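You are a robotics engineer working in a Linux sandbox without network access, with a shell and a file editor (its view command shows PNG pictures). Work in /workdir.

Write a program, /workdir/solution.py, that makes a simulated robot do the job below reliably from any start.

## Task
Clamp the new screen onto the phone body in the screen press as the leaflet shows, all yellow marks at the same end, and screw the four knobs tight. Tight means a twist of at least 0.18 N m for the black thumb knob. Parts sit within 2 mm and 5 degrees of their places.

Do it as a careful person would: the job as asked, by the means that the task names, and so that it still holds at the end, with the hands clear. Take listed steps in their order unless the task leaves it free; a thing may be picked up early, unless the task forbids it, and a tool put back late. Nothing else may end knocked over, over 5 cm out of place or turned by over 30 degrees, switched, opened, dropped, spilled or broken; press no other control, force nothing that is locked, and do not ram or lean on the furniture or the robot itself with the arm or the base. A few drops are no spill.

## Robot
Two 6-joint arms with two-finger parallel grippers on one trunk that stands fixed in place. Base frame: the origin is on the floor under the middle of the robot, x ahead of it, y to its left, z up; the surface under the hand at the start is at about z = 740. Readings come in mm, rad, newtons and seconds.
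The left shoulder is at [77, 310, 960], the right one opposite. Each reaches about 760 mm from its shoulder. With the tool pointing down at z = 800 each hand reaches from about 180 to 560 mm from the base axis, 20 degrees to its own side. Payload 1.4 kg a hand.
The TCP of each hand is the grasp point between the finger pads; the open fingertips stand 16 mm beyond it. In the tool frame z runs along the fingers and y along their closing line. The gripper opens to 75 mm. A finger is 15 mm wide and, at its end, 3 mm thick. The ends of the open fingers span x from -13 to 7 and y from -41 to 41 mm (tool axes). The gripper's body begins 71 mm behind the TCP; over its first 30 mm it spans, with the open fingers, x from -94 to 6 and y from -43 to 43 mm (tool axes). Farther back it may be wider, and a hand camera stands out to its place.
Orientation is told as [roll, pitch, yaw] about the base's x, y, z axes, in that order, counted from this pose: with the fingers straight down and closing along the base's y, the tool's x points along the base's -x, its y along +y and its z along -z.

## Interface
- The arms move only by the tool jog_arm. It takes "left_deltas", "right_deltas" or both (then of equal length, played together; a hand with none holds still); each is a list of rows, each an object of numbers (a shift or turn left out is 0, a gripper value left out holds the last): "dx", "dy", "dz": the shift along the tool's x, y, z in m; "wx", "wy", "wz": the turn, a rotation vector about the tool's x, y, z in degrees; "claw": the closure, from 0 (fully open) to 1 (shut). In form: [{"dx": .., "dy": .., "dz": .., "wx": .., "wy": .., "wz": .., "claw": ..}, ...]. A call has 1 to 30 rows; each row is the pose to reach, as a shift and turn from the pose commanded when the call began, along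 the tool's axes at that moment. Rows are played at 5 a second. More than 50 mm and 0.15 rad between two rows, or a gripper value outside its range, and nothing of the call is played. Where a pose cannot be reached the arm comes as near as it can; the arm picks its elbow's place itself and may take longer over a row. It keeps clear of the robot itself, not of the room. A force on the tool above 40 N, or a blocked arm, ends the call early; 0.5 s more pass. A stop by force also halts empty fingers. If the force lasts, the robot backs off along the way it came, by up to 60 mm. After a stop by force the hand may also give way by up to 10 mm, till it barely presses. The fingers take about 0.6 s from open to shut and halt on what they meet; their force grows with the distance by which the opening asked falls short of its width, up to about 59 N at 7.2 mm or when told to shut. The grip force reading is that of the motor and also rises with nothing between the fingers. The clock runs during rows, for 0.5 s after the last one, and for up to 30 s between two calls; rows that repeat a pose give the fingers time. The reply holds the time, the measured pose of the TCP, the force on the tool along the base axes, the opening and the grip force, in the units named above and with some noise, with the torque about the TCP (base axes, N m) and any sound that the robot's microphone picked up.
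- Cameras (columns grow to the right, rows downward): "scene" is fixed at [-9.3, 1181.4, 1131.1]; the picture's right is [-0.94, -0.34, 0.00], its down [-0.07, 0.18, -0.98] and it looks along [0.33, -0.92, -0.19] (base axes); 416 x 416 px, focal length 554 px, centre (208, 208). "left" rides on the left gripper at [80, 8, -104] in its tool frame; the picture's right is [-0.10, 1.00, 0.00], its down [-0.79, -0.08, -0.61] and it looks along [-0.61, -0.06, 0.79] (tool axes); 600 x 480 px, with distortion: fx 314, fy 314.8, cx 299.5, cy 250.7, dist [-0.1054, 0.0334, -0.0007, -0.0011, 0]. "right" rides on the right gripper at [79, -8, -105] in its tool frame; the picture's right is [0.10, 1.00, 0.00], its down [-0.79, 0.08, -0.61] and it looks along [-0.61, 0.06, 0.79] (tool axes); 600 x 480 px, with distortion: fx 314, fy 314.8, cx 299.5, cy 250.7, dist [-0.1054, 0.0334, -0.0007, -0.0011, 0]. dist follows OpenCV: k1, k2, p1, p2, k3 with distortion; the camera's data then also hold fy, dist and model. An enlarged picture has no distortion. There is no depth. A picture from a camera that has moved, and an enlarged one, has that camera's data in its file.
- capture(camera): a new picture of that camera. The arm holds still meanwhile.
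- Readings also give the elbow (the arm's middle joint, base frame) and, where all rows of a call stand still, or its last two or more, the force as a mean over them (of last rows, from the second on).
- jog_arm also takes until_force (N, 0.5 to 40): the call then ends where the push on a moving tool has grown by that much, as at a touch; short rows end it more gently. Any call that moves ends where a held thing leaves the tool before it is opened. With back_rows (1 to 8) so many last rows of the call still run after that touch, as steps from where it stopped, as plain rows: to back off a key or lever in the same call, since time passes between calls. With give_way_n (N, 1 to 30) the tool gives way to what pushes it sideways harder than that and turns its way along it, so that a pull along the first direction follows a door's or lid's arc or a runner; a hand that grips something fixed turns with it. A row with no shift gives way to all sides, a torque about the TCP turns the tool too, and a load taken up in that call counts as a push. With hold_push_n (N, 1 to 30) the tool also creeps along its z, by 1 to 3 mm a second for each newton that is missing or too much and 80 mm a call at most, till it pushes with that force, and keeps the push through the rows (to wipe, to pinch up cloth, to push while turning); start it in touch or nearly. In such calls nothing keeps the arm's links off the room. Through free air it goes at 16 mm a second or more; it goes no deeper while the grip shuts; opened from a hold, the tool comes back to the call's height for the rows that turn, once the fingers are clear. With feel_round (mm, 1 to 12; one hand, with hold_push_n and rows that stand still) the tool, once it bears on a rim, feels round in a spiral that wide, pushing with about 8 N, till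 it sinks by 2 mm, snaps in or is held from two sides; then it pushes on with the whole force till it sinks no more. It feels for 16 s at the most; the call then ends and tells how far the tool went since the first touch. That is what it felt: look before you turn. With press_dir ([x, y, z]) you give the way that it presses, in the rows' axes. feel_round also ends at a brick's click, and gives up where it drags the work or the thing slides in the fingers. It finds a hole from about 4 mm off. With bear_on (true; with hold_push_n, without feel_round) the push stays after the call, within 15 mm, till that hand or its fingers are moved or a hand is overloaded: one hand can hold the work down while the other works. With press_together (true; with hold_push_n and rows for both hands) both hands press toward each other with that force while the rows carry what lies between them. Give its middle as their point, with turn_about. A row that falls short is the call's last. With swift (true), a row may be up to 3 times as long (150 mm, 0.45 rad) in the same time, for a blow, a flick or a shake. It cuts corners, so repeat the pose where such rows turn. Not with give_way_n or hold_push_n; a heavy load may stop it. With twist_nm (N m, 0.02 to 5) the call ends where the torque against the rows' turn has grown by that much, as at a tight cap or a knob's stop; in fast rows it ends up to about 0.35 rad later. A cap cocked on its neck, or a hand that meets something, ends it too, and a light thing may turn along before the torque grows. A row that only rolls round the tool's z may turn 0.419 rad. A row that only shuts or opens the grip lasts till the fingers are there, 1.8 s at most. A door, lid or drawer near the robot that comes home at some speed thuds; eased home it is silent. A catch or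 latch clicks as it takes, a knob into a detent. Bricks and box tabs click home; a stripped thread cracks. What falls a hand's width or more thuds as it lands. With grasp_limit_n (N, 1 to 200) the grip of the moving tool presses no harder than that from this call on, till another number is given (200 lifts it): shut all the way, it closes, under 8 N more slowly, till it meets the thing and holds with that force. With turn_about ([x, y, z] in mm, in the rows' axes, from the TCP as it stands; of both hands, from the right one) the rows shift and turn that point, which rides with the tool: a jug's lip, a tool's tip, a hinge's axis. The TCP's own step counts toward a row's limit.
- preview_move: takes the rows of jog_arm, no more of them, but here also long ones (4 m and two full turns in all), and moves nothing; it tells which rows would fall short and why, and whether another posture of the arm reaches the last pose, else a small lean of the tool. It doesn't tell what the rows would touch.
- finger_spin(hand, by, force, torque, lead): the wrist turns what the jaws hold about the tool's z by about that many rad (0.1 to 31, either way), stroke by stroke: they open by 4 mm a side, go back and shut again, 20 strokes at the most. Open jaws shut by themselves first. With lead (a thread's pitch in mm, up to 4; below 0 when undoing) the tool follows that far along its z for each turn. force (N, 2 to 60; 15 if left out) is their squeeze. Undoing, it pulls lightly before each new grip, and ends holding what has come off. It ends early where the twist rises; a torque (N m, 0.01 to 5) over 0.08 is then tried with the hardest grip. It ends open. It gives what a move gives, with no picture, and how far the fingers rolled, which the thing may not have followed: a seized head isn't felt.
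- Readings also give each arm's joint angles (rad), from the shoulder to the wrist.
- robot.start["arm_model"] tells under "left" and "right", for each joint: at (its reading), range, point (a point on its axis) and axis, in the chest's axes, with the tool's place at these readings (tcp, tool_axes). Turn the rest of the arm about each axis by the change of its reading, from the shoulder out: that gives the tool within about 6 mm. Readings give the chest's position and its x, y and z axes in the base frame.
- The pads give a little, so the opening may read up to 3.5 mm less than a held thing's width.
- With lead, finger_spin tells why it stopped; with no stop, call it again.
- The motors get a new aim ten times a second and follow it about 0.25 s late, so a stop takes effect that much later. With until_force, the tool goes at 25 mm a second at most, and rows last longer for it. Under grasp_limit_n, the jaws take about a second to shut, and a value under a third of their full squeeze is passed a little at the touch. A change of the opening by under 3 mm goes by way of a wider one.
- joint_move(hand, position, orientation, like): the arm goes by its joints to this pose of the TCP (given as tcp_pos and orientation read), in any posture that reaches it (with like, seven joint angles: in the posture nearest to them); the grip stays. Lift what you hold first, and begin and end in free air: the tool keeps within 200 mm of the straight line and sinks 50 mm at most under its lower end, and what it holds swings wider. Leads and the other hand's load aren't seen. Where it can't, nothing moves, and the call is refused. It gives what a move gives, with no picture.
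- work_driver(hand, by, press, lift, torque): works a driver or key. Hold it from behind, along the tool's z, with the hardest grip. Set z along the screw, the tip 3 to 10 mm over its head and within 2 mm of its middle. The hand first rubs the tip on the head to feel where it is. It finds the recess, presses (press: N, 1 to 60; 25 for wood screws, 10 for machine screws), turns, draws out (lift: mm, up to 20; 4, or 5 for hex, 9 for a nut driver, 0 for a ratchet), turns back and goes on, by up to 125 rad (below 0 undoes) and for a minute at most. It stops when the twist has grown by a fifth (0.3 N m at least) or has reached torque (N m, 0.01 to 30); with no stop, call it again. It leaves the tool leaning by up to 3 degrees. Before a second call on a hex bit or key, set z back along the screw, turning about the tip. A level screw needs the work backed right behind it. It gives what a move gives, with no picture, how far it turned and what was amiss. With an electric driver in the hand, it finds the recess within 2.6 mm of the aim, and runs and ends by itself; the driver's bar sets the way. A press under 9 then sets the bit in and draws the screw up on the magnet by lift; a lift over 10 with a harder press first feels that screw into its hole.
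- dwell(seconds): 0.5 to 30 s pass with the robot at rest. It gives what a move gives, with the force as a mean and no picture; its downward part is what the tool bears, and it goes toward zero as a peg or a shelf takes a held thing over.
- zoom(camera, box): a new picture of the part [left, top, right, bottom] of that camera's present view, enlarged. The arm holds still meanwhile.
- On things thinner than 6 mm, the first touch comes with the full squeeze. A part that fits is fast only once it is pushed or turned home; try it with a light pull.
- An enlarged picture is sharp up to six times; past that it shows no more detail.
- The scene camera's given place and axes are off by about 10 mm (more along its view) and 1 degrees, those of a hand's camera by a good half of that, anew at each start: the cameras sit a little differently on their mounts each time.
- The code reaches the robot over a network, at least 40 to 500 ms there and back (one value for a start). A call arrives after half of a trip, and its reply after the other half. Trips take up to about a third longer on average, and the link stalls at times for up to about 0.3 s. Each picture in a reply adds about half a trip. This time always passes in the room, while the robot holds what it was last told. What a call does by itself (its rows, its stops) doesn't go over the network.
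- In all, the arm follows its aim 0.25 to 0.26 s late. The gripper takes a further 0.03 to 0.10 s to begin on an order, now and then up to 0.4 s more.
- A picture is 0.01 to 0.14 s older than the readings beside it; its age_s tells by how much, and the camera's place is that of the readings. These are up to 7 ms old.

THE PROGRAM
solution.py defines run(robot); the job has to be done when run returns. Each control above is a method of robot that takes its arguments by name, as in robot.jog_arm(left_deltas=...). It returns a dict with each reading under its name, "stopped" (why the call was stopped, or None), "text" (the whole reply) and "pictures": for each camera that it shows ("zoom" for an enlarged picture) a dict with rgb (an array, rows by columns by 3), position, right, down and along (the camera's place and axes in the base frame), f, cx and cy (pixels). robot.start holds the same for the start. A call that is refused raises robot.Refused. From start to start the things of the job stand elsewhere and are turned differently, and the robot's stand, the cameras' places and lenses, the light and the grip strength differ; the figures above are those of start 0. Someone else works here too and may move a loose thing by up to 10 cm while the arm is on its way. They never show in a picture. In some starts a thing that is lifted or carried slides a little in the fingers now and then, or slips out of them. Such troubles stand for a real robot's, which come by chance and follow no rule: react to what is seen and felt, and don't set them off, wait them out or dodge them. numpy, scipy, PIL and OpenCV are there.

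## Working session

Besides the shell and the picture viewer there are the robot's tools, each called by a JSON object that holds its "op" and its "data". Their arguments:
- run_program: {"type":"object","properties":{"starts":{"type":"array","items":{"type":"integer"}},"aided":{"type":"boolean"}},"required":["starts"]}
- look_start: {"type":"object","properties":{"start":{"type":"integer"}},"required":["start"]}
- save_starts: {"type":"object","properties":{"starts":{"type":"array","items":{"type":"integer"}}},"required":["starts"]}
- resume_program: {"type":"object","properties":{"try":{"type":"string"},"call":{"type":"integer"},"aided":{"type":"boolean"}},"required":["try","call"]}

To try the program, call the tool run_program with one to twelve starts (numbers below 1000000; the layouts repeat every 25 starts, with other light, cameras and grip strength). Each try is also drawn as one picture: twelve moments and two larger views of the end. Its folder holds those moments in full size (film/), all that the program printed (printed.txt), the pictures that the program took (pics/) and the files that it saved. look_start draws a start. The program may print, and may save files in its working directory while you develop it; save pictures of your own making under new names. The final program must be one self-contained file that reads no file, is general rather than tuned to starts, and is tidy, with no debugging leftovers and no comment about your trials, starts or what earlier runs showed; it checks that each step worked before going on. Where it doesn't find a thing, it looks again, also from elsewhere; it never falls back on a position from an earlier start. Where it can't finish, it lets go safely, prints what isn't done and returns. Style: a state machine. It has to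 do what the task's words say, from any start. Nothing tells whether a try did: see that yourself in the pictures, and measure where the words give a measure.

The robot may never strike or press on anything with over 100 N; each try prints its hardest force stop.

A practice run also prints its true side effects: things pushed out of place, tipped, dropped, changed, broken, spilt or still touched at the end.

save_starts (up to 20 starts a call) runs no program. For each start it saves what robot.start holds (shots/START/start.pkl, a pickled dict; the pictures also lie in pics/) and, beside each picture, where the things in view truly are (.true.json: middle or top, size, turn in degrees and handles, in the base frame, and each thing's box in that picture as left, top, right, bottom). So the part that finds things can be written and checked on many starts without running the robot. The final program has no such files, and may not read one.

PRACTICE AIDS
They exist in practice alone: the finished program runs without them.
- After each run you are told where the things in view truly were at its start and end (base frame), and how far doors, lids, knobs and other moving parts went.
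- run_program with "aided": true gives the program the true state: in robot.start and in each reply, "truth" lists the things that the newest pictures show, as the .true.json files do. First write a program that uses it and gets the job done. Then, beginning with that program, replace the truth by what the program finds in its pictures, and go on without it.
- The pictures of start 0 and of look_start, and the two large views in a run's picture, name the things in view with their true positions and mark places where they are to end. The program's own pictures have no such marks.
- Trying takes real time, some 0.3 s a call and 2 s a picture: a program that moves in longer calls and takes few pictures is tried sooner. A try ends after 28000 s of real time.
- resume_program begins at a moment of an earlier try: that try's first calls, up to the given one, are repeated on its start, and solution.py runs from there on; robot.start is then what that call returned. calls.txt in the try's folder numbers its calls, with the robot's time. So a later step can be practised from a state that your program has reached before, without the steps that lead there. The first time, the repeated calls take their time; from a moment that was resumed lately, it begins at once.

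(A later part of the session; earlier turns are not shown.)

```bash
cd /workdir && wc -l src/*.py dev/log.py && cat src/00_head.py src/10_geom.py src/20_kin.py
```

```text
   20 src/00_head.py
  110 src/10_geom.py
   91 src/20_kin.py
  195 src/30_shapes.py
  356 src/40_vision.py
  238 src/50_arm.py
  216 src/60_plan.py
  381 src/70_job.py
  101 dev/log.py
 1708 total
"""Clamps a new screen onto a phone body in the screen press.

The leaflet's order is: pad, phone body, screen, press plate, two bars, four collars, four knobs.
The left hand assembles; what it cannot take as it lies is first set down anew by either hand.
Things are found by colour and then measured by fitting their edges in the hand cameras' pictures.
Lengths are in mm and angles in rad; a pose is a 4 x 4 matrix in the robot's base frame.
"""
from dataclasses import dataclass, field
from enum import Enum, auto
from functools import lru_cache
from itertools import product

import cv2
import numpy as np
from scipy.linalg import block_diag
from scipy.ndimage import gaussian_filter1d
from scipy.optimize import least_squares
from scipy.spatial import ConvexHull
from scipy.spatial.transform import Rotation

# ---------------------------------------------------------------- geometry

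DEG = np.pi / 180
EX, EY, EZ = np.eye(3)
FINGERS_DOWN = np.diag([-1.0, 1.0, -1.0])


def rot(vector):
    return cv2.Rodrigues(np.asarray(vector, float))[0]


def rot_vector(matrix):
    return Rotation.from_matrix(matrix).as_rotvec()


def pose(position=(0, 0, 0), rotation=None):
    out = np.eye(4)
    out[:3, 3] = position
    if rotation is not None:
        out[:3, :3] = rotation
    return out


def level(position, yaw=0.0):
    return pose(position, rot(EZ * yaw))


def inverse(frame):
    return pose(-frame[:3, :3].T @ frame[:3, 3], frame[:3, :3].T)


def apply(frame, points):
    return np.asarray(points, float) @ frame[:3, :3].T + frame[:3, 3]


def moved(frame, shift=(0, 0, 0), turn=(0, 0, 0)):
    """The frame shifted, and turned about its own origin, along the base axes."""
    return pose(frame[:3, 3] + shift, rot(turn) @ frame[:3, :3])


def turned_about(frame, point, turn):
    return pose(point, rot(turn)) @ moved(frame, -point)


def difference(frame, other):
    """The shift and the turn that bring `other` to `frame`."""
    return np.r_[frame[:3, 3] - other[:3, 3], rot_vector(frame[:3, :3] @ other[:3, :3].T)]


def norm(vectors):
    return np.linalg.norm(vectors, axis=-1)


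def unit(vectors):
    vectors = np.asarray(vectors, float)
    return vectors / np.maximum(norm(vectors), 1e-9)[..., None]


def wrap(angle, period=2 * np.pi):
    return (angle + period / 2) % period - period / 2


def heading(vector):
    return np.arctan2(vector[1], vector[0])


def toward(yaw):
    return np.array([np.cos(yaw), np.sin(yaw), 0.0])


def tilt_of(frame):
    return np.arccos(np.clip(frame[2, 2], -1, 1))


def tool_rotation(yaw, lean):
    """Closing line level, the fingers leaning by `lean` toward the direction `yaw`."""
    return rot(EZ * yaw) @ rot(-EY * lean) @ FINGERS_DOWN


class Solid:
    """A convex body, kept as the planes that bound it."""

    def __init__(self, planes):
        self.planes = planes

    @classmethod
    def around(cls, points):
        return cls(np.unique(ConvexHull(points).equations.round(5), axis=0))

    @classmethod
    def box(cls, xs, ys, zs):
        return cls.around(list(product(xs, ys, zs)))

    def at(self, frame):
        return Solid(self.planes @ inverse(frame))

    def distance(self, points):
        """No more than the true distance; negative inside."""
        return (points @ self.planes[:, :3].T + self.planes[:, 3]).max(-1)

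    def hides(self, points, eye, margin):
        """Whether the body, grown by the margin, cuts the lines of sight to the points."""
        start = self.planes[:, :3] @ eye + self.planes[:, 3] - margin
        slope = (points - eye) @ self.planes[:, :3].T + 1e-9
        cut = -start / slope
        enters = np.where(slope < 0, cut, 0).max(-1)
        leaves = np.where(slope > 0, cut, 1).min(-1)
        return np.maximum(enters, 0) < np.minimum(leaves, 1)


# ---------------------------------------------------------------- the arm's build

SHOULDER_X, SHOULDER_Y, SHOULDER_Z, SHOULDER_OUT = 60.0, 300.0, 960.0, 20.0
UPPER_ARM, FOREARM, WRIST_LINK = 264.0, np.array([245.0, 0.0, 60.0]), 74.0
TIP_IN_TOOL = np.array([5.0, 0.0, 16.0])          # midway between the fingertips
TIP_FROM_WRIST = TIP_IN_TOOL + [44.0, 0.0, 166.3]
LONGEST_REACH = 511.0
JOINT_LOW = np.array([-2.0, -1.2, 0.25, -1.42, -1.42, -1.96])
JOINT_HIGH = np.array([2.0, 1.95, 2.75, 1.42, 1.42, 1.96])
TRUNK_X = 145.0                                   # the hand has to stay ahead of this
FULL_GAP = 75.0
WEDGE_LEAN = 18 * DEG                             # at this lean a finger's wedge points straight down


def forward(sign, joints):
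    """The pose of the fingertips (tool axes) of the left (sign 1) or right (-1) arm."""
    turn = rot(EZ * joints[0])
    point = np.array([SHOULDER_X, sign * SHOULDER_Y, SHOULDER_Z]) + turn @ EX * SHOULDER_OUT
    for angle, link in ((joints[1], EZ * UPPER_ARM), (joints[2] - np.pi / 2, FOREARM), (joints[3], EX * WRIST_LINK)):
        turn = turn @ rot(EY * angle)
        point = point + turn @ link
    turn = turn @ rot(EZ * joints[4]) @ rot(EX * joints[5]) @ rot(EY * np.pi / 2)
    return pose(point + turn @ TIP_FROM_WRIST, turn)


def joints_for(sign, tip):
    """The joint angles that put the fingertips at this pose, or None if it is out of reach."""
    wrist = apply(tip, -TIP_FROM_WRIST) - [SHOULDER_X, sign * SHOULDER_Y, SHOULDER_Z]
    swing = heading(wrist)
    out, across, fingers = toward(swing), toward(swing + np.pi / 2), tip[:3, 2]
    pitch = np.arctan2(-fingers[2], fingers @ out)
    ahead = wrist @ out - SHOULDER_OUT - WRIST_LINK * np.cos(pitch)
    up = wrist[2] + WRIST_LINK * np.sin(pitch)
    reach, fore = np.hypot(ahead, up), norm(FOREARM)
    if not 100 < reach < LONGEST_REACH or trunk_room(tip) < 0:
        return None
    at_shoulder = np.arccos((UPPER_ARM ** 2 + reach ** 2 - fore ** 2) / (2 * UPPER_ARM * reach))
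    at_elbow = np.arccos((UPPER_ARM ** 2 + fore ** 2 - reach ** 2) / (2 * UPPER_ARM * fore))
    shoulder = np.pi / 2 - np.arctan2(up, ahead) - at_shoulder
    elbow = np.pi - at_elbow + np.arctan2(FOREARM[2], FOREARM[0])
    unrolled = np.cross(across, np.cos(pitch) * out - np.sin(pitch) * EZ)
    roll = np.arctan2(np.cross(unrolled, tip[:3, 0]) @ fingers, unrolled @ tip[:3, 0])
    joints = np.array([swing, shoulder, elbow, pitch - shoulder - elbow + np.pi / 2, np.arcsin(fingers @ across), roll])
    return joints if np.all((joints > JOINT_LOW) & (joints < JOINT_HIGH)) else None


def bearing(sign, point):
    return heading(point - np.array([SHOULDER_X, sign * SHOULDER_Y, 0]))


def nearest_joints(sign, tip, point, most_tilt):
    """The joints for a pose that may be tilted about a point to bring it within reach, and that tilt."""
    axis = toward(bearing(sign, point) - np.pi / 2)
    for tilt in np.arange(0, most_tilt + 1e-6, DEG):
        joints = joints_for(sign, turned_about(tip, point, axis * tilt))
        if joints is not None:
            return joints, tilt
    return None, most_tilt


def strain(joints):
    """How near the joints are to the ends of their ranges or the arm to being stretched out."""
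    room = np.r_[joints - JOINT_LOW, JOINT_HIGH - joints]
    return float(np.sum(np.maximum(1 - room / 0.3, 0) ** 2) + 4 * max(1.1 - joints[2], 0) ** 2)


def jacobian(sign, joints, point=(0, 0, 0)):
    here = forward(sign, joints) @ pose(point)
    return np.array([difference(forward(sign, joints + 1e-5 * step) @ pose(point), here) / 1e-5 for step in np.eye(6)]).T


@lru_cache(maxsize=None)
def hand_corners(gap):
    """The corners of both fingers, the gripper's body and the camera, from the fingertips in tool axes."""
    sections = ((0, -3, 3), (-24, -20, 7), (-74, -52, 26))      # z, far edge's x, thickness
    pieces = [[(x, side * (gap / 2 + y), z) for z, back, thick in pair for x in (back, 2) for y in (0, thick)]
              for side in (-1, 1) for pair in (sections[:2], sections[1:])]
    pieces.append([(x, y, z) for z, x, y in product((-80, -150), (-99, 4), (-58, 58))])
    pieces.append([(x, y, z) for z, x, y in product((-106, -136), (4, 90), (-22, 22))])
    return np.array(pieces, float)


@lru_cache(maxsize=None)
def hand_solids(gap):
    return [Solid.around(corners) for corners in hand_corners(gap)]


def trunk_room(tip):
    return (hand_corners(0) @ tip[0, :3]).min() + tip[0, 3] - TRUNK_X
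```

```bash
cd /workdir && cat src/30_shapes.py
```

```text
# ---------------------------------------------------------------- the things' shapes

TABLE_Z, BOARD_Z, RISER_Z, PRESS_Z = 740.0, 748.0, 755.0, 760.0
BOARD_HALF = np.array([135.0, 320.0])
STUDS = np.array([(33, -47, 0), (33, 47, 0), (-33, -47, 0), (-33, 47, 0)], float)   # press frame: x to the yellow band
PINS = np.array([(50, 33, 0), (50, -33, 0), (-50, 33, 0), (-50, -33, 0), (65.5, 0, 0), (-65.5, 0, 0)], float)
STUD_TOP, PIN_TOP, POST_RADIUS = 50.0, 24.0, 3.0

# How the colour (red, green, blue) changes on leaving a thing across its outline.
ANY, LIGHTER, DARKER = (0, 0, 0), (0.58, 0.58, 0.58), (-0.58, -0.58, -0.58)
LESS_RED, LESS_BLUE, LESS_PURPLE, LESS_YELLOW = (-0.7, 0.7, 0), (0.7, 0, -0.7), (0, 0.8, -0.6), (-0.4, -0.4, 0.8)


def edge_rows(points, along, outward, change):
    """Edge samples, one to a row: point, direction of the edge, outward direction, change of colour."""
    return np.hstack([np.broadcast_to(np.asarray(column, float), np.shape(points))
                      for column in (points, along, outward, change)])


def straight_edge(start, end, outward, change, count):
    return edge_rows(np.linspace(start, end, count), unit(np.subtract(end, start)), outward, change)


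def circle(radius, centre=(0, 0, 0), count=40):
    """An outline: points and their outward normals."""
    normals = np.array([toward(angle) for angle in np.arange(count) * 2 * np.pi / count])
    return centre + radius * normals, normals


def rounded_rectangle(length, width, radius):
    inner = np.array([length / 2 - radius, width / 2 - radius, 0])
    corners = inner * np.array([(1, -1, 0), (1, 1, 0), (-1, 1, 0), (-1, -1, 0), (1, -1, 0)])
    points, normals = [], []
    for side, (start, end) in enumerate(zip(corners, corners[1:])):
        straight = np.linspace(start, end, int(2.5 * np.sqrt(norm(end - start))))
        points += [*straight, end, end, end]
        normals += [toward((side + part) * np.pi / 2) for part in [0] * len(straight) + [0.25, 0.5, 0.75]]
    return np.array(points) + radius * np.array(normals), np.array(normals)


class Prism:
    """A convex outline drawn out along z. Marks are outlines on its faces, creases the edges between seen faces."""

    def __init__(self, outline, bottom, top, change, marks=(), creases=True):
        (self.points, self.normals), self.bottom, self.top = outline, bottom, top
        self.change, self.marks, self.creases = change, marks, creases
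        self.solid = Solid.around(np.vstack([self.points + EZ * bottom, self.points + EZ * top]))

    def edges(self, eye):
        facing = ((eye - self.points) * self.normals).sum(1)
        rows = []
        for z, up in ((self.top, 1), (self.bottom, -1)):
            face_seen = up * (eye[2] - z) > 0
            rim = edge_rows(self.points + EZ * z, np.cross(EZ, self.normals), self.normals + up * EZ, self.change)
            if face_seen:
                rim[facing > 0, 9:] = ANY
                rows += [edge_rows(points + EZ * z, np.cross(EZ, normals), normals, change)
                         for (points, normals), change in self.marks]
            rows.append(rim[face_seen | (facing > 0) if self.creases else face_seen ^ (facing > 0)])
        inset = 0.15 * (self.top - self.bottom)
        for index in np.nonzero((facing > 0) != np.roll(facing > 0, 1))[0]:
            index -= abs(facing[index - 1]) < abs(facing[index])
            foot = self.points[index]
            rows.append(straight_edge(foot + EZ * (self.bottom + inset), foot + EZ * (self.top - inset),
                                      self.normals[index], self.change, int(4 * inset)))
        return np.vstack(rows)


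@dataclass(eq=False)
class Kind:
    """A sort of part. Its frame lies in the middle of its underside, x along its length."""
    name: str
    length: float
    width: float
    height: float
    prisms: list
    seat_z: float
    seats: list

    @property
    def round(self):
        return self.length == self.width

    @property
    def flat(self):
        return len(self.seats) == 1

    @property
    def middle(self):
        """The middle of what the fingers take it by."""
        return EZ * (self.prisms[0].bottom + self.prisms[0].top) / 2

    @property
    def entry_z(self):
        """The height in the press at which it meets the pins or studs that guide it."""
        return PIN_TOP - 2 if self.flat else STUD_TOP

    @property
    def rims(self):
        return np.vstack([prism.points + EZ * z for prism in self.prisms for z in (prism.bottom, prism.top)])

    def solids(self, frame):
        return [prism.solid.at(frame) for prism in self.prisms]

    def edges(self, eye):
        rows = []
        for prism in self.prisms:
            own = prism.edges(eye)
            for other in self.prisms:
                if other is not prism:
                    own = own[~other.solid.hides(own[:, :3], eye, -0.2)]
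            rows.append(own)
        return np.vstack(rows)


def flat_kind(name, seat_z, *prisms):
    return Kind(name, 124, 59, round(prisms[0].top), list(prisms), seat_z, [pose()])


PHONE_OUTLINE = rounded_rectangle(124, 59, 6)
PAD = flat_kind("red pad", 0, Prism(PHONE_OUTLINE, 0, 5, LESS_RED))
PHONE = flat_kind("phone body", 5,
                  Prism(PHONE_OUTLINE, 0.6, 7, LESS_PURPLE, [(rounded_rectangle(120, 55, 3), DARKER)], creases=False))
SCREEN = flat_kind("screen", 12, Prism(PHONE_OUTLINE, 0, 3, LIGHTER, creases=False))
PLATE = flat_kind("press plate", 15, Prism(PHONE_OUTLINE, 4, 9.6, ANY),
                  Prism(rounded_rectangle(122, 57, 6), 0, 4, LIGHTER, creases=False))
BAR = Kind("clamp bar", 116, 20, 10,
           [Prism(rounded_rectangle(116, 20, 1), 0, 10, LESS_BLUE, [(circle(3.6, (x, 0, 0), 16), LIGHTER) for x in (-47, 47)])],
           25, [level((x, 0, 0), np.pi / 2) for x in (33, -33)])
COLLAR = Kind("collar", 16, 16, 8, [Prism(circle(8), 0, 8, ANY, [(circle(3.35, count=16), LIGHTER)])],
              35, [pose(stud) for stud in STUDS])
KNOB = Kind("knob", 26, 26, 15,
            [Prism(circle(12.6, count=56), 6, 14, LIGHTER, creases=False), Prism(circle(7.5), 0, 5, LESS_YELLOW)],
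            43, [pose(stud) for stud in STUDS])
LEAFLET = (PAD, PHONE, SCREEN, PLATE, BAR, COLLAR, KNOB)
MARKED = (PHONE, SCREEN)        # their x points to the yellow mark
SURE = 0.83                     # a part that is spotted with a higher score is taken to be there


@dataclass(eq=False)
class Part:
    kind: Kind
    frame: np.ndarray
    score: float = 1.0

    @property
    def middle(self):
        return apply(self.frame, self.kind.middle)

    @property
    def rims(self):
        return apply(self.frame, self.kind.rims)


class PressShape:
    """The press base and the parts seated on it. Its frame lies in the middle of the top of its plate."""
    length, width, height = 176, 124, 0
    rims = np.vstack([rounded_rectangle(length, width, 3)[0]] + [
        foot + EZ * z for feet, top in ((STUDS, STUD_TOP), (PINS, PIN_TOP)) for foot in feet for z in np.arange(top, 0, -4)])

    def __init__(self):
        self.seated = []

    def edges(self, eye):
        rows = [straight_edge((x, -56, 0), (x, 56, 0), side * EX, LESS_YELLOW, 24) for x, side in ((72.15, -1), (86.35, 1))]
        for out, along, half, count in ((EY, 80 * EX, 62, 36), (-EY, 80 * EX, 62, 36), (-EX, 54 * EY, 88, 24)):
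            side_seen = eye @ out > half + 8
            middle = out * (half - 0.3) - 0.4 * EZ if side_seen else out * (half + 0.1) - 0.75 * EZ
            rows.append(straight_edge(middle - along, middle + along, out, DARKER if side_seen else LIGHTER, count))
        for (out, along, half), side, flank in product(((EY, 56 * EX, 29.5), (EX, 24 * EY, 62)), (-1, 1), (-1, 1)):
            line = out * (side * half + flank * 0.5)        # the printed outline of the phone
            rows.append(straight_edge(line - along, line + along, flank * out, DARKER, int(norm(along) / 3)))
        for feet, low, high, change in ((STUDS, 35, 48, ANY), (PINS, 6, 17, DARKER)):
            for foot in feet:
                away = unit((foot - eye) * [1, 1, 0])
                aside = np.cross(EZ, away)
                for out in (aside, -aside):
                    flank = foot + POST_RADIUS * out
                    rows.append(straight_edge(flank + low * EZ, flank + high * EZ, out, change, 8))
                if feet is STUDS:
                    brow = foot + away * (POST_RADIUS - 0.6) + STUD_TOP * EZ
                    rows.append(straight_edge(brow - 0.4 * aside, brow + 0.4 * aside, away + EZ, ANY, 5))
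        rows = np.vstack(rows)
        for part in self.seated:
            for solid in part.kind.solids(part.frame):
                rows = rows[~solid.hides(rows[:, :3], eye, 0.8)]
        return rows


def ground_z(board, points, margin=0.0):
    """The height of the table, or of the board that the press stands on, under the points."""
    on_board = np.all(abs(apply(inverse(board), points)[..., :2]) < BOARD_HALF + margin, -1)
    return np.where(on_board, BOARD_Z, TABLE_Z)
```

```bash
cd /workdir && cat src/40_vision.py
```

```text
# ---------------------------------------------------------------- seeing

def camera_pose(picture):
    left, _, right = np.linalg.svd(np.array([picture["right"], picture["down"], picture["along"]]).T)
    return pose(picture["position"], left @ right)


class Lens:
    def __init__(self, picture):
        self.focal = np.array([picture["f"], picture.get("fy", picture["f"])])
        self.centre = np.array([picture["cx"], picture["cy"]]) - 0.5
        self.distortion = np.array(picture.get("dist", np.zeros(5)), float)
        self.size = np.array(picture["rgb"].shape[1::-1])

    def project(self, points):
        """Pixels of points that are given in the camera's frame."""
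        x, y = np.moveaxis(np.clip(points[..., :2] / np.maximum(points[..., 2:], 1), -3, 3), -1, 0)
        k1, k2, p1, p2, k3 = self.distortion
        square = x * x + y * y
        gain = 1 + square * (k1 + square * (k2 + square * k3))
        bent = np.stack([x * gain + 2 * p1 * x * y + p2 * (square + 2 * x * x),
                         y * gain + 2 * p2 * x * y + p1 * (square + 2 * y * y)], -1)
        return bent * self.focal + self.centre

    def ray(self, pixel):
        direction = np.r_[(pixel - self.centre) / self.focal, 1]
        for _ in range(8):
            direction[:2] += (pixel - self.project(direction)) / self.focal
        return direction

    def covers(self, pixels, border):
        return np.all((pixels > border) & (pixels < self.size - 1 - border), -1)


class View:
    """A picture, the pose of its camera, and the solids that are known to block parts of it."""

    def __init__(self, picture, frame, blockers=()):
        self.lens, self.frame, self.blockers = Lens(picture), frame, list(blockers)
        self.rgb = np.asarray(picture["rgb"], np.float32)
        self.grains = {}

    @property
    def eye(self):
        return self.frame[:3, 3]

    def project(self, points):
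        return self.lens.project(apply(inverse(self.frame), points))

    def scale(self, point):
        """Pixels to the millimetre at this point."""
        return self.lens.focal[0] / max(apply(inverse(self.frame), point)[2], 50)

    def on_plane(self, pixel, z):
        direction = self.frame[:3, :3] @ self.lens.ray(pixel)
        return self.eye + direction * (z - self.eye[2]) / min(direction[2], -0.05)

    def sees(self, points, margin=1.0):
        seen = self.lens.covers(self.project(points), 4)
        for solid in self.blockers:
            seen[seen] = ~solid.hides(points[seen], self.eye, margin)
        return seen

    def sample(self, pixels):
        pixels = pixels.astype(np.float32)
        return cv2.remap(self.rgb, pixels[..., 0], pixels[..., 1], cv2.INTER_CUBIC, borderMode=cv2.BORDER_REPLICATE)

    def edges(self, shape, frame):
        """The shape's visible edge samples: points, pixels, outward normals in the picture, changes of colour."""
        rows = shape.edges(apply(inverse(frame), self.eye))
        rows = rows[self.sees(apply(frame, rows[:, :3]))]
        points = apply(frame, rows[:, :3])
        pixels = self.project(points)
        along = unit(self.project(apply(frame, rows[:, :3] + 0.1 * rows[:, 3:6])) - pixels)
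        outward = self.project(apply(frame, rows[:, :3] + 0.1 * rows[:, 6:9])) - pixels
        normals = along[:, ::-1] * [-1, 1]
        normals[(normals * outward).sum(1) < 0] *= -1
        return points, pixels, normals, rows[:, 9:]

    def grain(self, shrink):
        """The direction of the edges in the shrunken picture, as the cosine and sine of twice their angle."""
        if shrink not in self.grains:
            small = cv2.resize(self.rgb, None, fx=1 / shrink, fy=1 / shrink, interpolation=cv2.INTER_AREA)
            small = np.log(cv2.GaussianBlur(small, (0, 0), 0.7) + 25)
            dx, dy = (cv2.Scharr(small, cv2.CV_32F, *order) / 32 for order in ((1, 0), (0, 1)))
            strength = (dx * dx + dy * dy).sum(2) + 0.05 ** 2
            grain = np.dstack([(dx * dx - dy * dy).sum(2), 2 * (dx * dy).sum(2)]) / strength[..., None]
            self.grains[shrink] = cv2.GaussianBlur(grain, (0, 0), 0.7)
        return self.grains[shrink]


def slide(view, shape, frame, reach, cell):
    """Slides the shape's edges over the picture. Gives how well they match at best, and the level shift there."""
    _, pixels, normals, _ = view.edges(shape, frame)
    if len(pixels) < 15:
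        return 0.0, np.zeros(3)
    middle = apply(frame, EZ * shape.height / 2)
    shrink = max(1, round(view.scale(middle) * cell))
    span = int(reach * view.scale(middle) / shrink) + 1
    grain = np.pad(view.grain(shrink), ((span, span + 2), (span, span + 2), (0, 0)))
    cosine, sine = grain[..., 0].copy(), grain[..., 1].copy()
    score = np.zeros((2 * span + 1, 2 * span + 1), np.float32)
    for (column, row), (x, y) in zip(((pixels + 0.5) / shrink).astype(int).tolist(), normals.tolist()):
        window = np.s_[row:row + 2 * span + 1, column:column + 2 * span + 1]
        score += (x * x - y * y) * cosine[window] + 2 * x * y * sine[window]
    step = (np.array(np.unravel_index(score.argmax(), score.shape))[::-1] - span) * shrink
    return score.max() / len(pixels), view.on_plane(view.project(middle) + step, middle[2]) - middle


def find_edges(view, pixels, normals, changes, span):
    """How far along its normal each edge really lies, in pixels, and whether it was found at all."""
    steps = np.arange(-span - 6, span + 6.1, 0.5)
    lines = pixels[:, None] + steps[None, :, None] * normals[:, None]
    along = (normals[:, ::-1] * [-1, 1])[:, None]
    profile = sum(view.sample(lines + aside * along) for aside in (-1.5, -0.5, 0.5, 1.5)) / 4
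    slope = 2 * gaussian_filter1d(profile, 1.6, axis=1, order=1)
    strength = np.where(changes.any(1)[:, None], (slope * changes[:, None]).sum(2), norm(slope))
    steps, before, here, after = steps[12:-12], strength[:, 11:-13], strength[:, 12:-12], strength[:, 13:-11]
    sharp = np.maximum(here - np.minimum(strength[:, 5:-19], strength[:, 19:-5]).clip(0), 0)     # a shadow's edge is soft
    peaks = (here > before) & (here >= after) & (sharp > 2.5)
    best = np.arange(len(pixels)), np.argmax(np.sqrt(sharp) * peaks * np.exp(-0.5 * (steps / span) ** 2), 1)
    bend = np.minimum(before[best] - 2 * here[best] + after[best], -1e-6)
    return steps[best[1]] + np.clip(0.25 * (before[best] - after[best]) / bend, -0.5, 0.5), peaks[best]


@dataclass
class Fit:
    frame: np.ndarray
    share: float        # of the visible edge samples, the part that lies on an edge of the picture
    count: int

    def good(self, share=0.5):
        return self.share >= share and self.count >= 20


def refine(views, shape, prior, spread, reach, shifts=None):
    """Fits the shape's pose to the edges of the views, as the last of them has it.

    `spread` is how far the shift and the turn may stray from the prior; `shifts` are where to begin in each view.
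    Earlier views have a shift of their own, for the play in the arm's joints."""
    shifts = np.zeros((len(views), 3)) if shifts is None else np.array(shifts)
    frame, shifts = moved(prior, shifts[-1]), shifts - shifts[-1]
    stiffness = block_diag(np.linalg.inv(spread @ spread.T), np.eye(3 * len(views) - 3), 1e6 * np.eye(3))
    misses = np.zeros(0)
    for part in (1, 0.7, 0.45, 0.3, 0.15, 0):
        slopes, gaps, widths, limits, total = [], [], [], [], 0
        for index, view in enumerate(views):
            seen_at = moved(frame, shifts[index])
            points, pixels, normals, changes = view.edges(shape, seen_at)
            if len(points) == 0:
                continue
            scale = view.scale(seen_at[:3, 3])
            span = float(np.clip(max(part * reach, 0.6) * scale, 2, 40))
            gap, found = find_edges(view, pixels, normals, changes, span)
            pull = np.stack([((view.project(points + 0.01 * axis) - pixels) * normals).sum(1) / 0.01
                             for axis in np.eye(3)], 1)
            slope = np.zeros((len(points), len(stiffness)))
            slope[:, :3] = slope[:, 6 + 3 * index:9 + 3 * index] = pull
            slope[:, 3:6] = np.cross(points - seen_at[:3, 3], pull)
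            slopes.append(slope[found])
            gaps.append(gap[found])
            widths.append(np.full(found.sum(), span / 4))
            limits.append(np.full(found.sum(), max(1.0, 0.45 * scale)))
            total += len(points)
        if total == 0:
            return Fit(prior, 0.0, 0)
        slopes, gaps, widths = np.vstack(slopes), np.concatenate(gaps), np.concatenate(widths)
        strayed, step = np.r_[difference(frame, prior), shifts.ravel()], np.zeros(len(stiffness))
        for _ in range(6):
            weighted = slopes.T / (1 + ((gaps - slopes @ step) / widths) ** 2)
            step = np.linalg.solve(weighted @ slopes + stiffness, weighted @ gaps - stiffness @ strayed)
        frame, shifts = moved(frame, step[:3], step[3:6]), shifts + step[6:].reshape(-1, 3)
        misses = abs(gaps - slopes @ step) / np.concatenate(limits)
    return Fit(frame, (misses < 1).sum() / total, int((misses < 1).sum()))


def spread_of(shift, lift, tilt, yaw):
    return np.diag([shift, shift, lift, tilt * DEG, tilt * DEG, yaw * DEG])


def locate(views, shape, guesses, spread, reach, keep=3):
    """The best fit that is found within `reach` of any of the guessed poses."""
    cell = 0.6 if shape.length < 50 else 1.3
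    slid = [(guess, [slide(view, shape, guess, reach, cell) for view in views]) for guess in guesses]
    slid.sort(key=lambda entry: -sum(score for score, _ in entry[1]))
    fits = []
    for guess, matches in slid[:keep]:
        shifts = np.array([shift for _, shift in matches])
        fits.append(refine(views, shape, guess, spread, 3 * cell, shifts))
    return max(fits, key=lambda fit: fit.share * min(1, fit.count / 60))


class Plan:
    """A view redrawn as seen from straight above, on the level z. Rows run along x and columns along y."""
    CELL = 2.0
    CORNER, SIZE = np.array([130.0, -520.0]), (335, 560)

    def __init__(self, view, z):
        self.z = z
        grid = np.dstack([np.moveaxis(np.indices(self.SIZE), 0, -1) * self.CELL + self.CORNER, np.full(self.SIZE, z)])
        self.rgb = np.maximum(view.sample(view.project(grid)), 0)
        self.seen = view.sees(grid.reshape(-1, 3), 3).reshape(self.SIZE)
        self.seen &= norm(grid - view.eye) < 1.8 * (view.eye[2] - z)

    def patches(self, likeness, length, width, rim, least, seen_part=0.7):
        """Where a patch of this size is like the thing and its rim is not: scores with level poses."""
        half = int((np.hypot(length, width) / 2 + rim) / self.CELL) + 1
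        x, y = (np.indices((2 * half + 1, 2 * half + 1)) - half) * self.CELL
        seen = self.seen.astype(np.float32)
        layers = np.dstack([likeness.astype(np.float32) * seen, seen])
        yaws = [0.0] if length == width else np.arange(0, np.pi, 7.5 * DEG)
        scores = []
        for yaw in yaws:
            along, across = x * np.cos(yaw) + y * np.sin(yaw), y * np.cos(yaw) - x * np.sin(yaw)
            outside = (np.hypot(x, y) - width / 2 if length == width
                       else np.maximum(abs(along) - length / 2, abs(across) - width / 2))
            inner, outer = (cv2.filter2D(layers, -1, (mask / mask.sum()).astype(np.float32), borderType=cv2.BORDER_CONSTANT)
                            for mask in (outside < 0, (outside > rim / 2) & (outside < rim)))
            scores.append(inner[..., 0] / np.maximum(inner[..., 1], seen_part)
                          - (outer[..., 0] + np.maximum(seen_part - outer[..., 1], 0)) / np.maximum(outer[..., 1], seen_part))
        best, turn = np.max(scores, 0), np.argmax(scores, 0)
        found = []
        while best.max() > least and len(found) < 12:
            row, column = np.unravel_index(best.argmax(), self.SIZE)
            place = np.r_[self.CORNER + self.CELL * np.array([row, column]), self.z]
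            found.append((float(best[row, column]), level(place, yaws[turn[row, column]])))
            cv2.circle(best, (int(column), int(row)), int(max(0.4 * length, 18) / self.CELL), 0, -1)
        return found


def ramp(values, low, high):
    return np.clip((values - low) / (high - low), 0, 1)


def yellow_at(view, points):
    """How yellow the picture is where it shows these points, from 0 to 1."""
    points = points[view.sees(points)]
    if len(points) == 0:
        return 0.0
    red, green, blue = view.sample(view.project(points)[None])[0].T + 5
    return float(np.mean(ramp(blue / green, 0.55, 0.4) * (green > 0.6 * red)))


def marked_end_first(views, kind, frame):
    """The pose of a phone body or screen with its x to the yellow mark; None if no mark shows."""
    end = np.array(list(product(np.arange(42, 61.5, 0.5), range(-12, 13, 2), [kind.height])))
    frames = [frame, frame @ level((0, 0, 0), np.pi)]
    yellow = [np.mean([yellow_at(view, apply(frame, end)) for view in views]) for frame in frames]
    return frames[np.argmax(yellow)] if max(yellow) > 0.01 + 2 * min(yellow) else None


def spot_press(view, shape):
    """The press in a view whose camera may be some degrees off: a dark plate with posts and a yellow band."""
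    plan = Plan(view, PRESS_Z)
    if not plan.seen.any():
        return None
    red, _, blue = np.moveaxis(plan.rgb, -1, 0)
    dark = ramp(red / np.median(red[plan.seen]), 0.75, 0.55) * ramp((blue + 5) / (red + 5), 0.6, 0.8)
    band = np.linspace((79, -55, 0), (79, 55, 0), 30)
    loose = spread_of(30, 30, 6, 6)
    for (_, frame), end in product(plan.patches(dark, shape.length, shape.width, 14, 0.4)[:2], (0, np.pi)):
        guesses = [moved(frame, EZ * z, EZ * (end + yaw * DEG)) for yaw in (-5, -2.5, 0, 2.5, 5) for z in (-20, 0, 20)]
        fit = refine([view], shape, locate([view], shape, guesses, loose, 30, keep=5).frame, loose, 3)
        if fit.good(0.65) and fit.count > 120 and yellow_at(view, apply(fit.frame, band)) > 0.35:
            return fit
    return None


def fingertips(views, mount):
    """Midway between the tips of the open fingers, in the camera's frame, from enlarged views of them."""
    lens = views[0].lens
    red = cv2.GaussianBlur(np.max([view.rgb[..., 0] for view in views], 0), (0, 0), 0.8)
    dark = red < (np.median(red[:len(red) // 4]) + np.percentile(red, 4)) / 2
    count, labels, stats, _ = cv2.connectedComponentsWithStats(dark.astype(np.uint8))
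    if count < 3:
        return None
    rays = []
    for label in 1 + np.argsort(stats[1:, cv2.CC_STAT_AREA])[-2:]:
        rows, columns = np.nonzero(labels == label)
        rays.append(lens.ray(np.array([columns[rows < rows.min() + 6].mean(), rows.min() - 0.5])))
    first, second = sorted(rays, key=lambda ray: ray[0])
    depths, miss = np.linalg.lstsq(np.c_[-first, second], mount[1, :3] * (FULL_GAP + 3), rcond=None)[:2]
    middle = (first * depths[0] + second * depths[1]) / 2 + 1.5 * mount[2, :3]     # the very ends don't show
    return middle if miss.sum() < 25 and norm(apply(mount, middle)) < 30 else None


def board_colour(views, press):
    """The board's colour in these views of one camera, against which other colours are judged."""
    grid = np.array(list(product(range(-120, 0, 8), [*range(-300, -90, 8), *range(90, 300, 8)], [BOARD_Z - PRESS_Z])))
    points = apply(press, grid)
    return np.median(np.vstack([view.sample(view.project(points)[None])[0][view.sees(points, 5)] for view in views]), 0)


def flat_kind_at(view, frame, board):
    """Which of the four flat parts lies at this pose, by the colours of its top."""
    points = apply(frame, list(product(range(-54, 55, 3), range(-22, 23, 3), [0])))
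    colours = view.sample(view.project(points)[None])[0][view.sees(points, 3)]
    red, green, blue = (colours / board + 0.03).T
    if len(red) < 0.9 * len(points):
        return None
    if np.median(red / green) > 1.8:
        return PAD
    if np.mean((green > 1.3 * red) & (green > 0.95 * blue)) > 0.02:
        return PHONE
    return SCREEN if np.mean((blue < 0.6 * green) & (green > 0.5)) > 0.01 and np.median(green) < 0.7 or np.median(green) < 0.4 else PLATE


def spot_parts(view, press, board):
    """What in the view may be a part: kinds, scores and rough poses."""
    plan = Plan(view, RISER_Z)
    red, green, blue = np.moveaxis(plan.rgb / board + 0.03, -1, 0)
    bluish, dark = ramp(blue / red, 1.06, 1.16), ramp(red, 0.6, 0.45)
    deep_blue = ramp(blue / red, 2.0, 2.8) * ramp(blue, 0.25, 0.45)
    bright = np.clip(60 * blue, 0, 255).astype(np.uint8)
    disc = cv2.getStructuringElement(cv2.MORPH_ELLIPSE, (17, 17))
    filled = cv2.morphologyEx(bright, cv2.MORPH_CLOSE, np.ones((5, 5), np.uint8))
    white = ramp((filled + 1.0) / (cv2.morphologyEx(filled, cv2.MORPH_OPEN, disc) + 1.0), 1.05, 1.25)
    searches = ((PAD, np.max([bluish, dark, ramp(red / green, 1.8, 2.4)], 0), 16, 0.55),
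                (BAR, deep_blue, 14, 0.5),
                (KNOB, dark * (1 - deep_blue), 14, 0.45),
                (COLLAR, white * ramp(blue / red, 0.85, 1.05) * (1 - deep_blue), 10, 0.4))
    found = []
    for like, likeness, rim, least in searches:
        for score, frame in plan.patches(likeness, like.length, like.width, rim, least):
            kind = flat_kind_at(view, frame, board) if like.flat else like
            if kind is None or apply(inverse(press), frame[:3, 3])[0] > BOARD_HALF[0] + 45:
                continue
            foot = RISER_Z if kind.flat and ground_z(press, frame[:3, 3]) > TABLE_Z else ground_z(press, frame[:3, 3])
            middle = view.on_plane(view.project(frame[:3, 3]), foot + kind.height / 2)
            found.append((kind, score, pose(middle - EZ * kind.height / 2, frame[:3, :3])))
    return found


def postures(kind, frame):
    """The ways in which a part may lie, given roughly where it is."""
    middle = apply(frame, EZ * kind.height / 2)
    if kind.round:
        tilts = (45, 90) if kind is COLLAR else (25, 55, 85, 130)
        turns = [rot(toward(way * DEG) * tilt * DEG) for tilt in tilts for way in range(0, 360, 24)]
        turns += [np.eye(3)] + [rot(EX * np.pi)] * (kind is KNOB)
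    else:
        rolls = (0,) if kind.flat else (-20, 0, 20, 90)
        turns = [rot(EZ * (heading(frame[:3, 0]) + yaw * DEG)) @ rot(EX * roll * DEG)
                 for yaw in (-6, -3, 0, 3, 6) for roll in rolls]
    return [pose(middle - turn @ EZ * kind.height / 2, turn) for turn in turns]


def stood_up(kind, frame):
    """The fitted pose with the top up, where either face may be the top, and level if it nearly is."""
    if frame[2, 2] < 0 and kind in (BAR, COLLAR):
        frame = turned_over(kind, frame)
    if tilt_of(frame) > (8 if kind.round else 2.5) * DEG:
        return frame
    return turned_about(frame, apply(frame, kind.middle), np.cross(frame[:3, 2], EZ))
```

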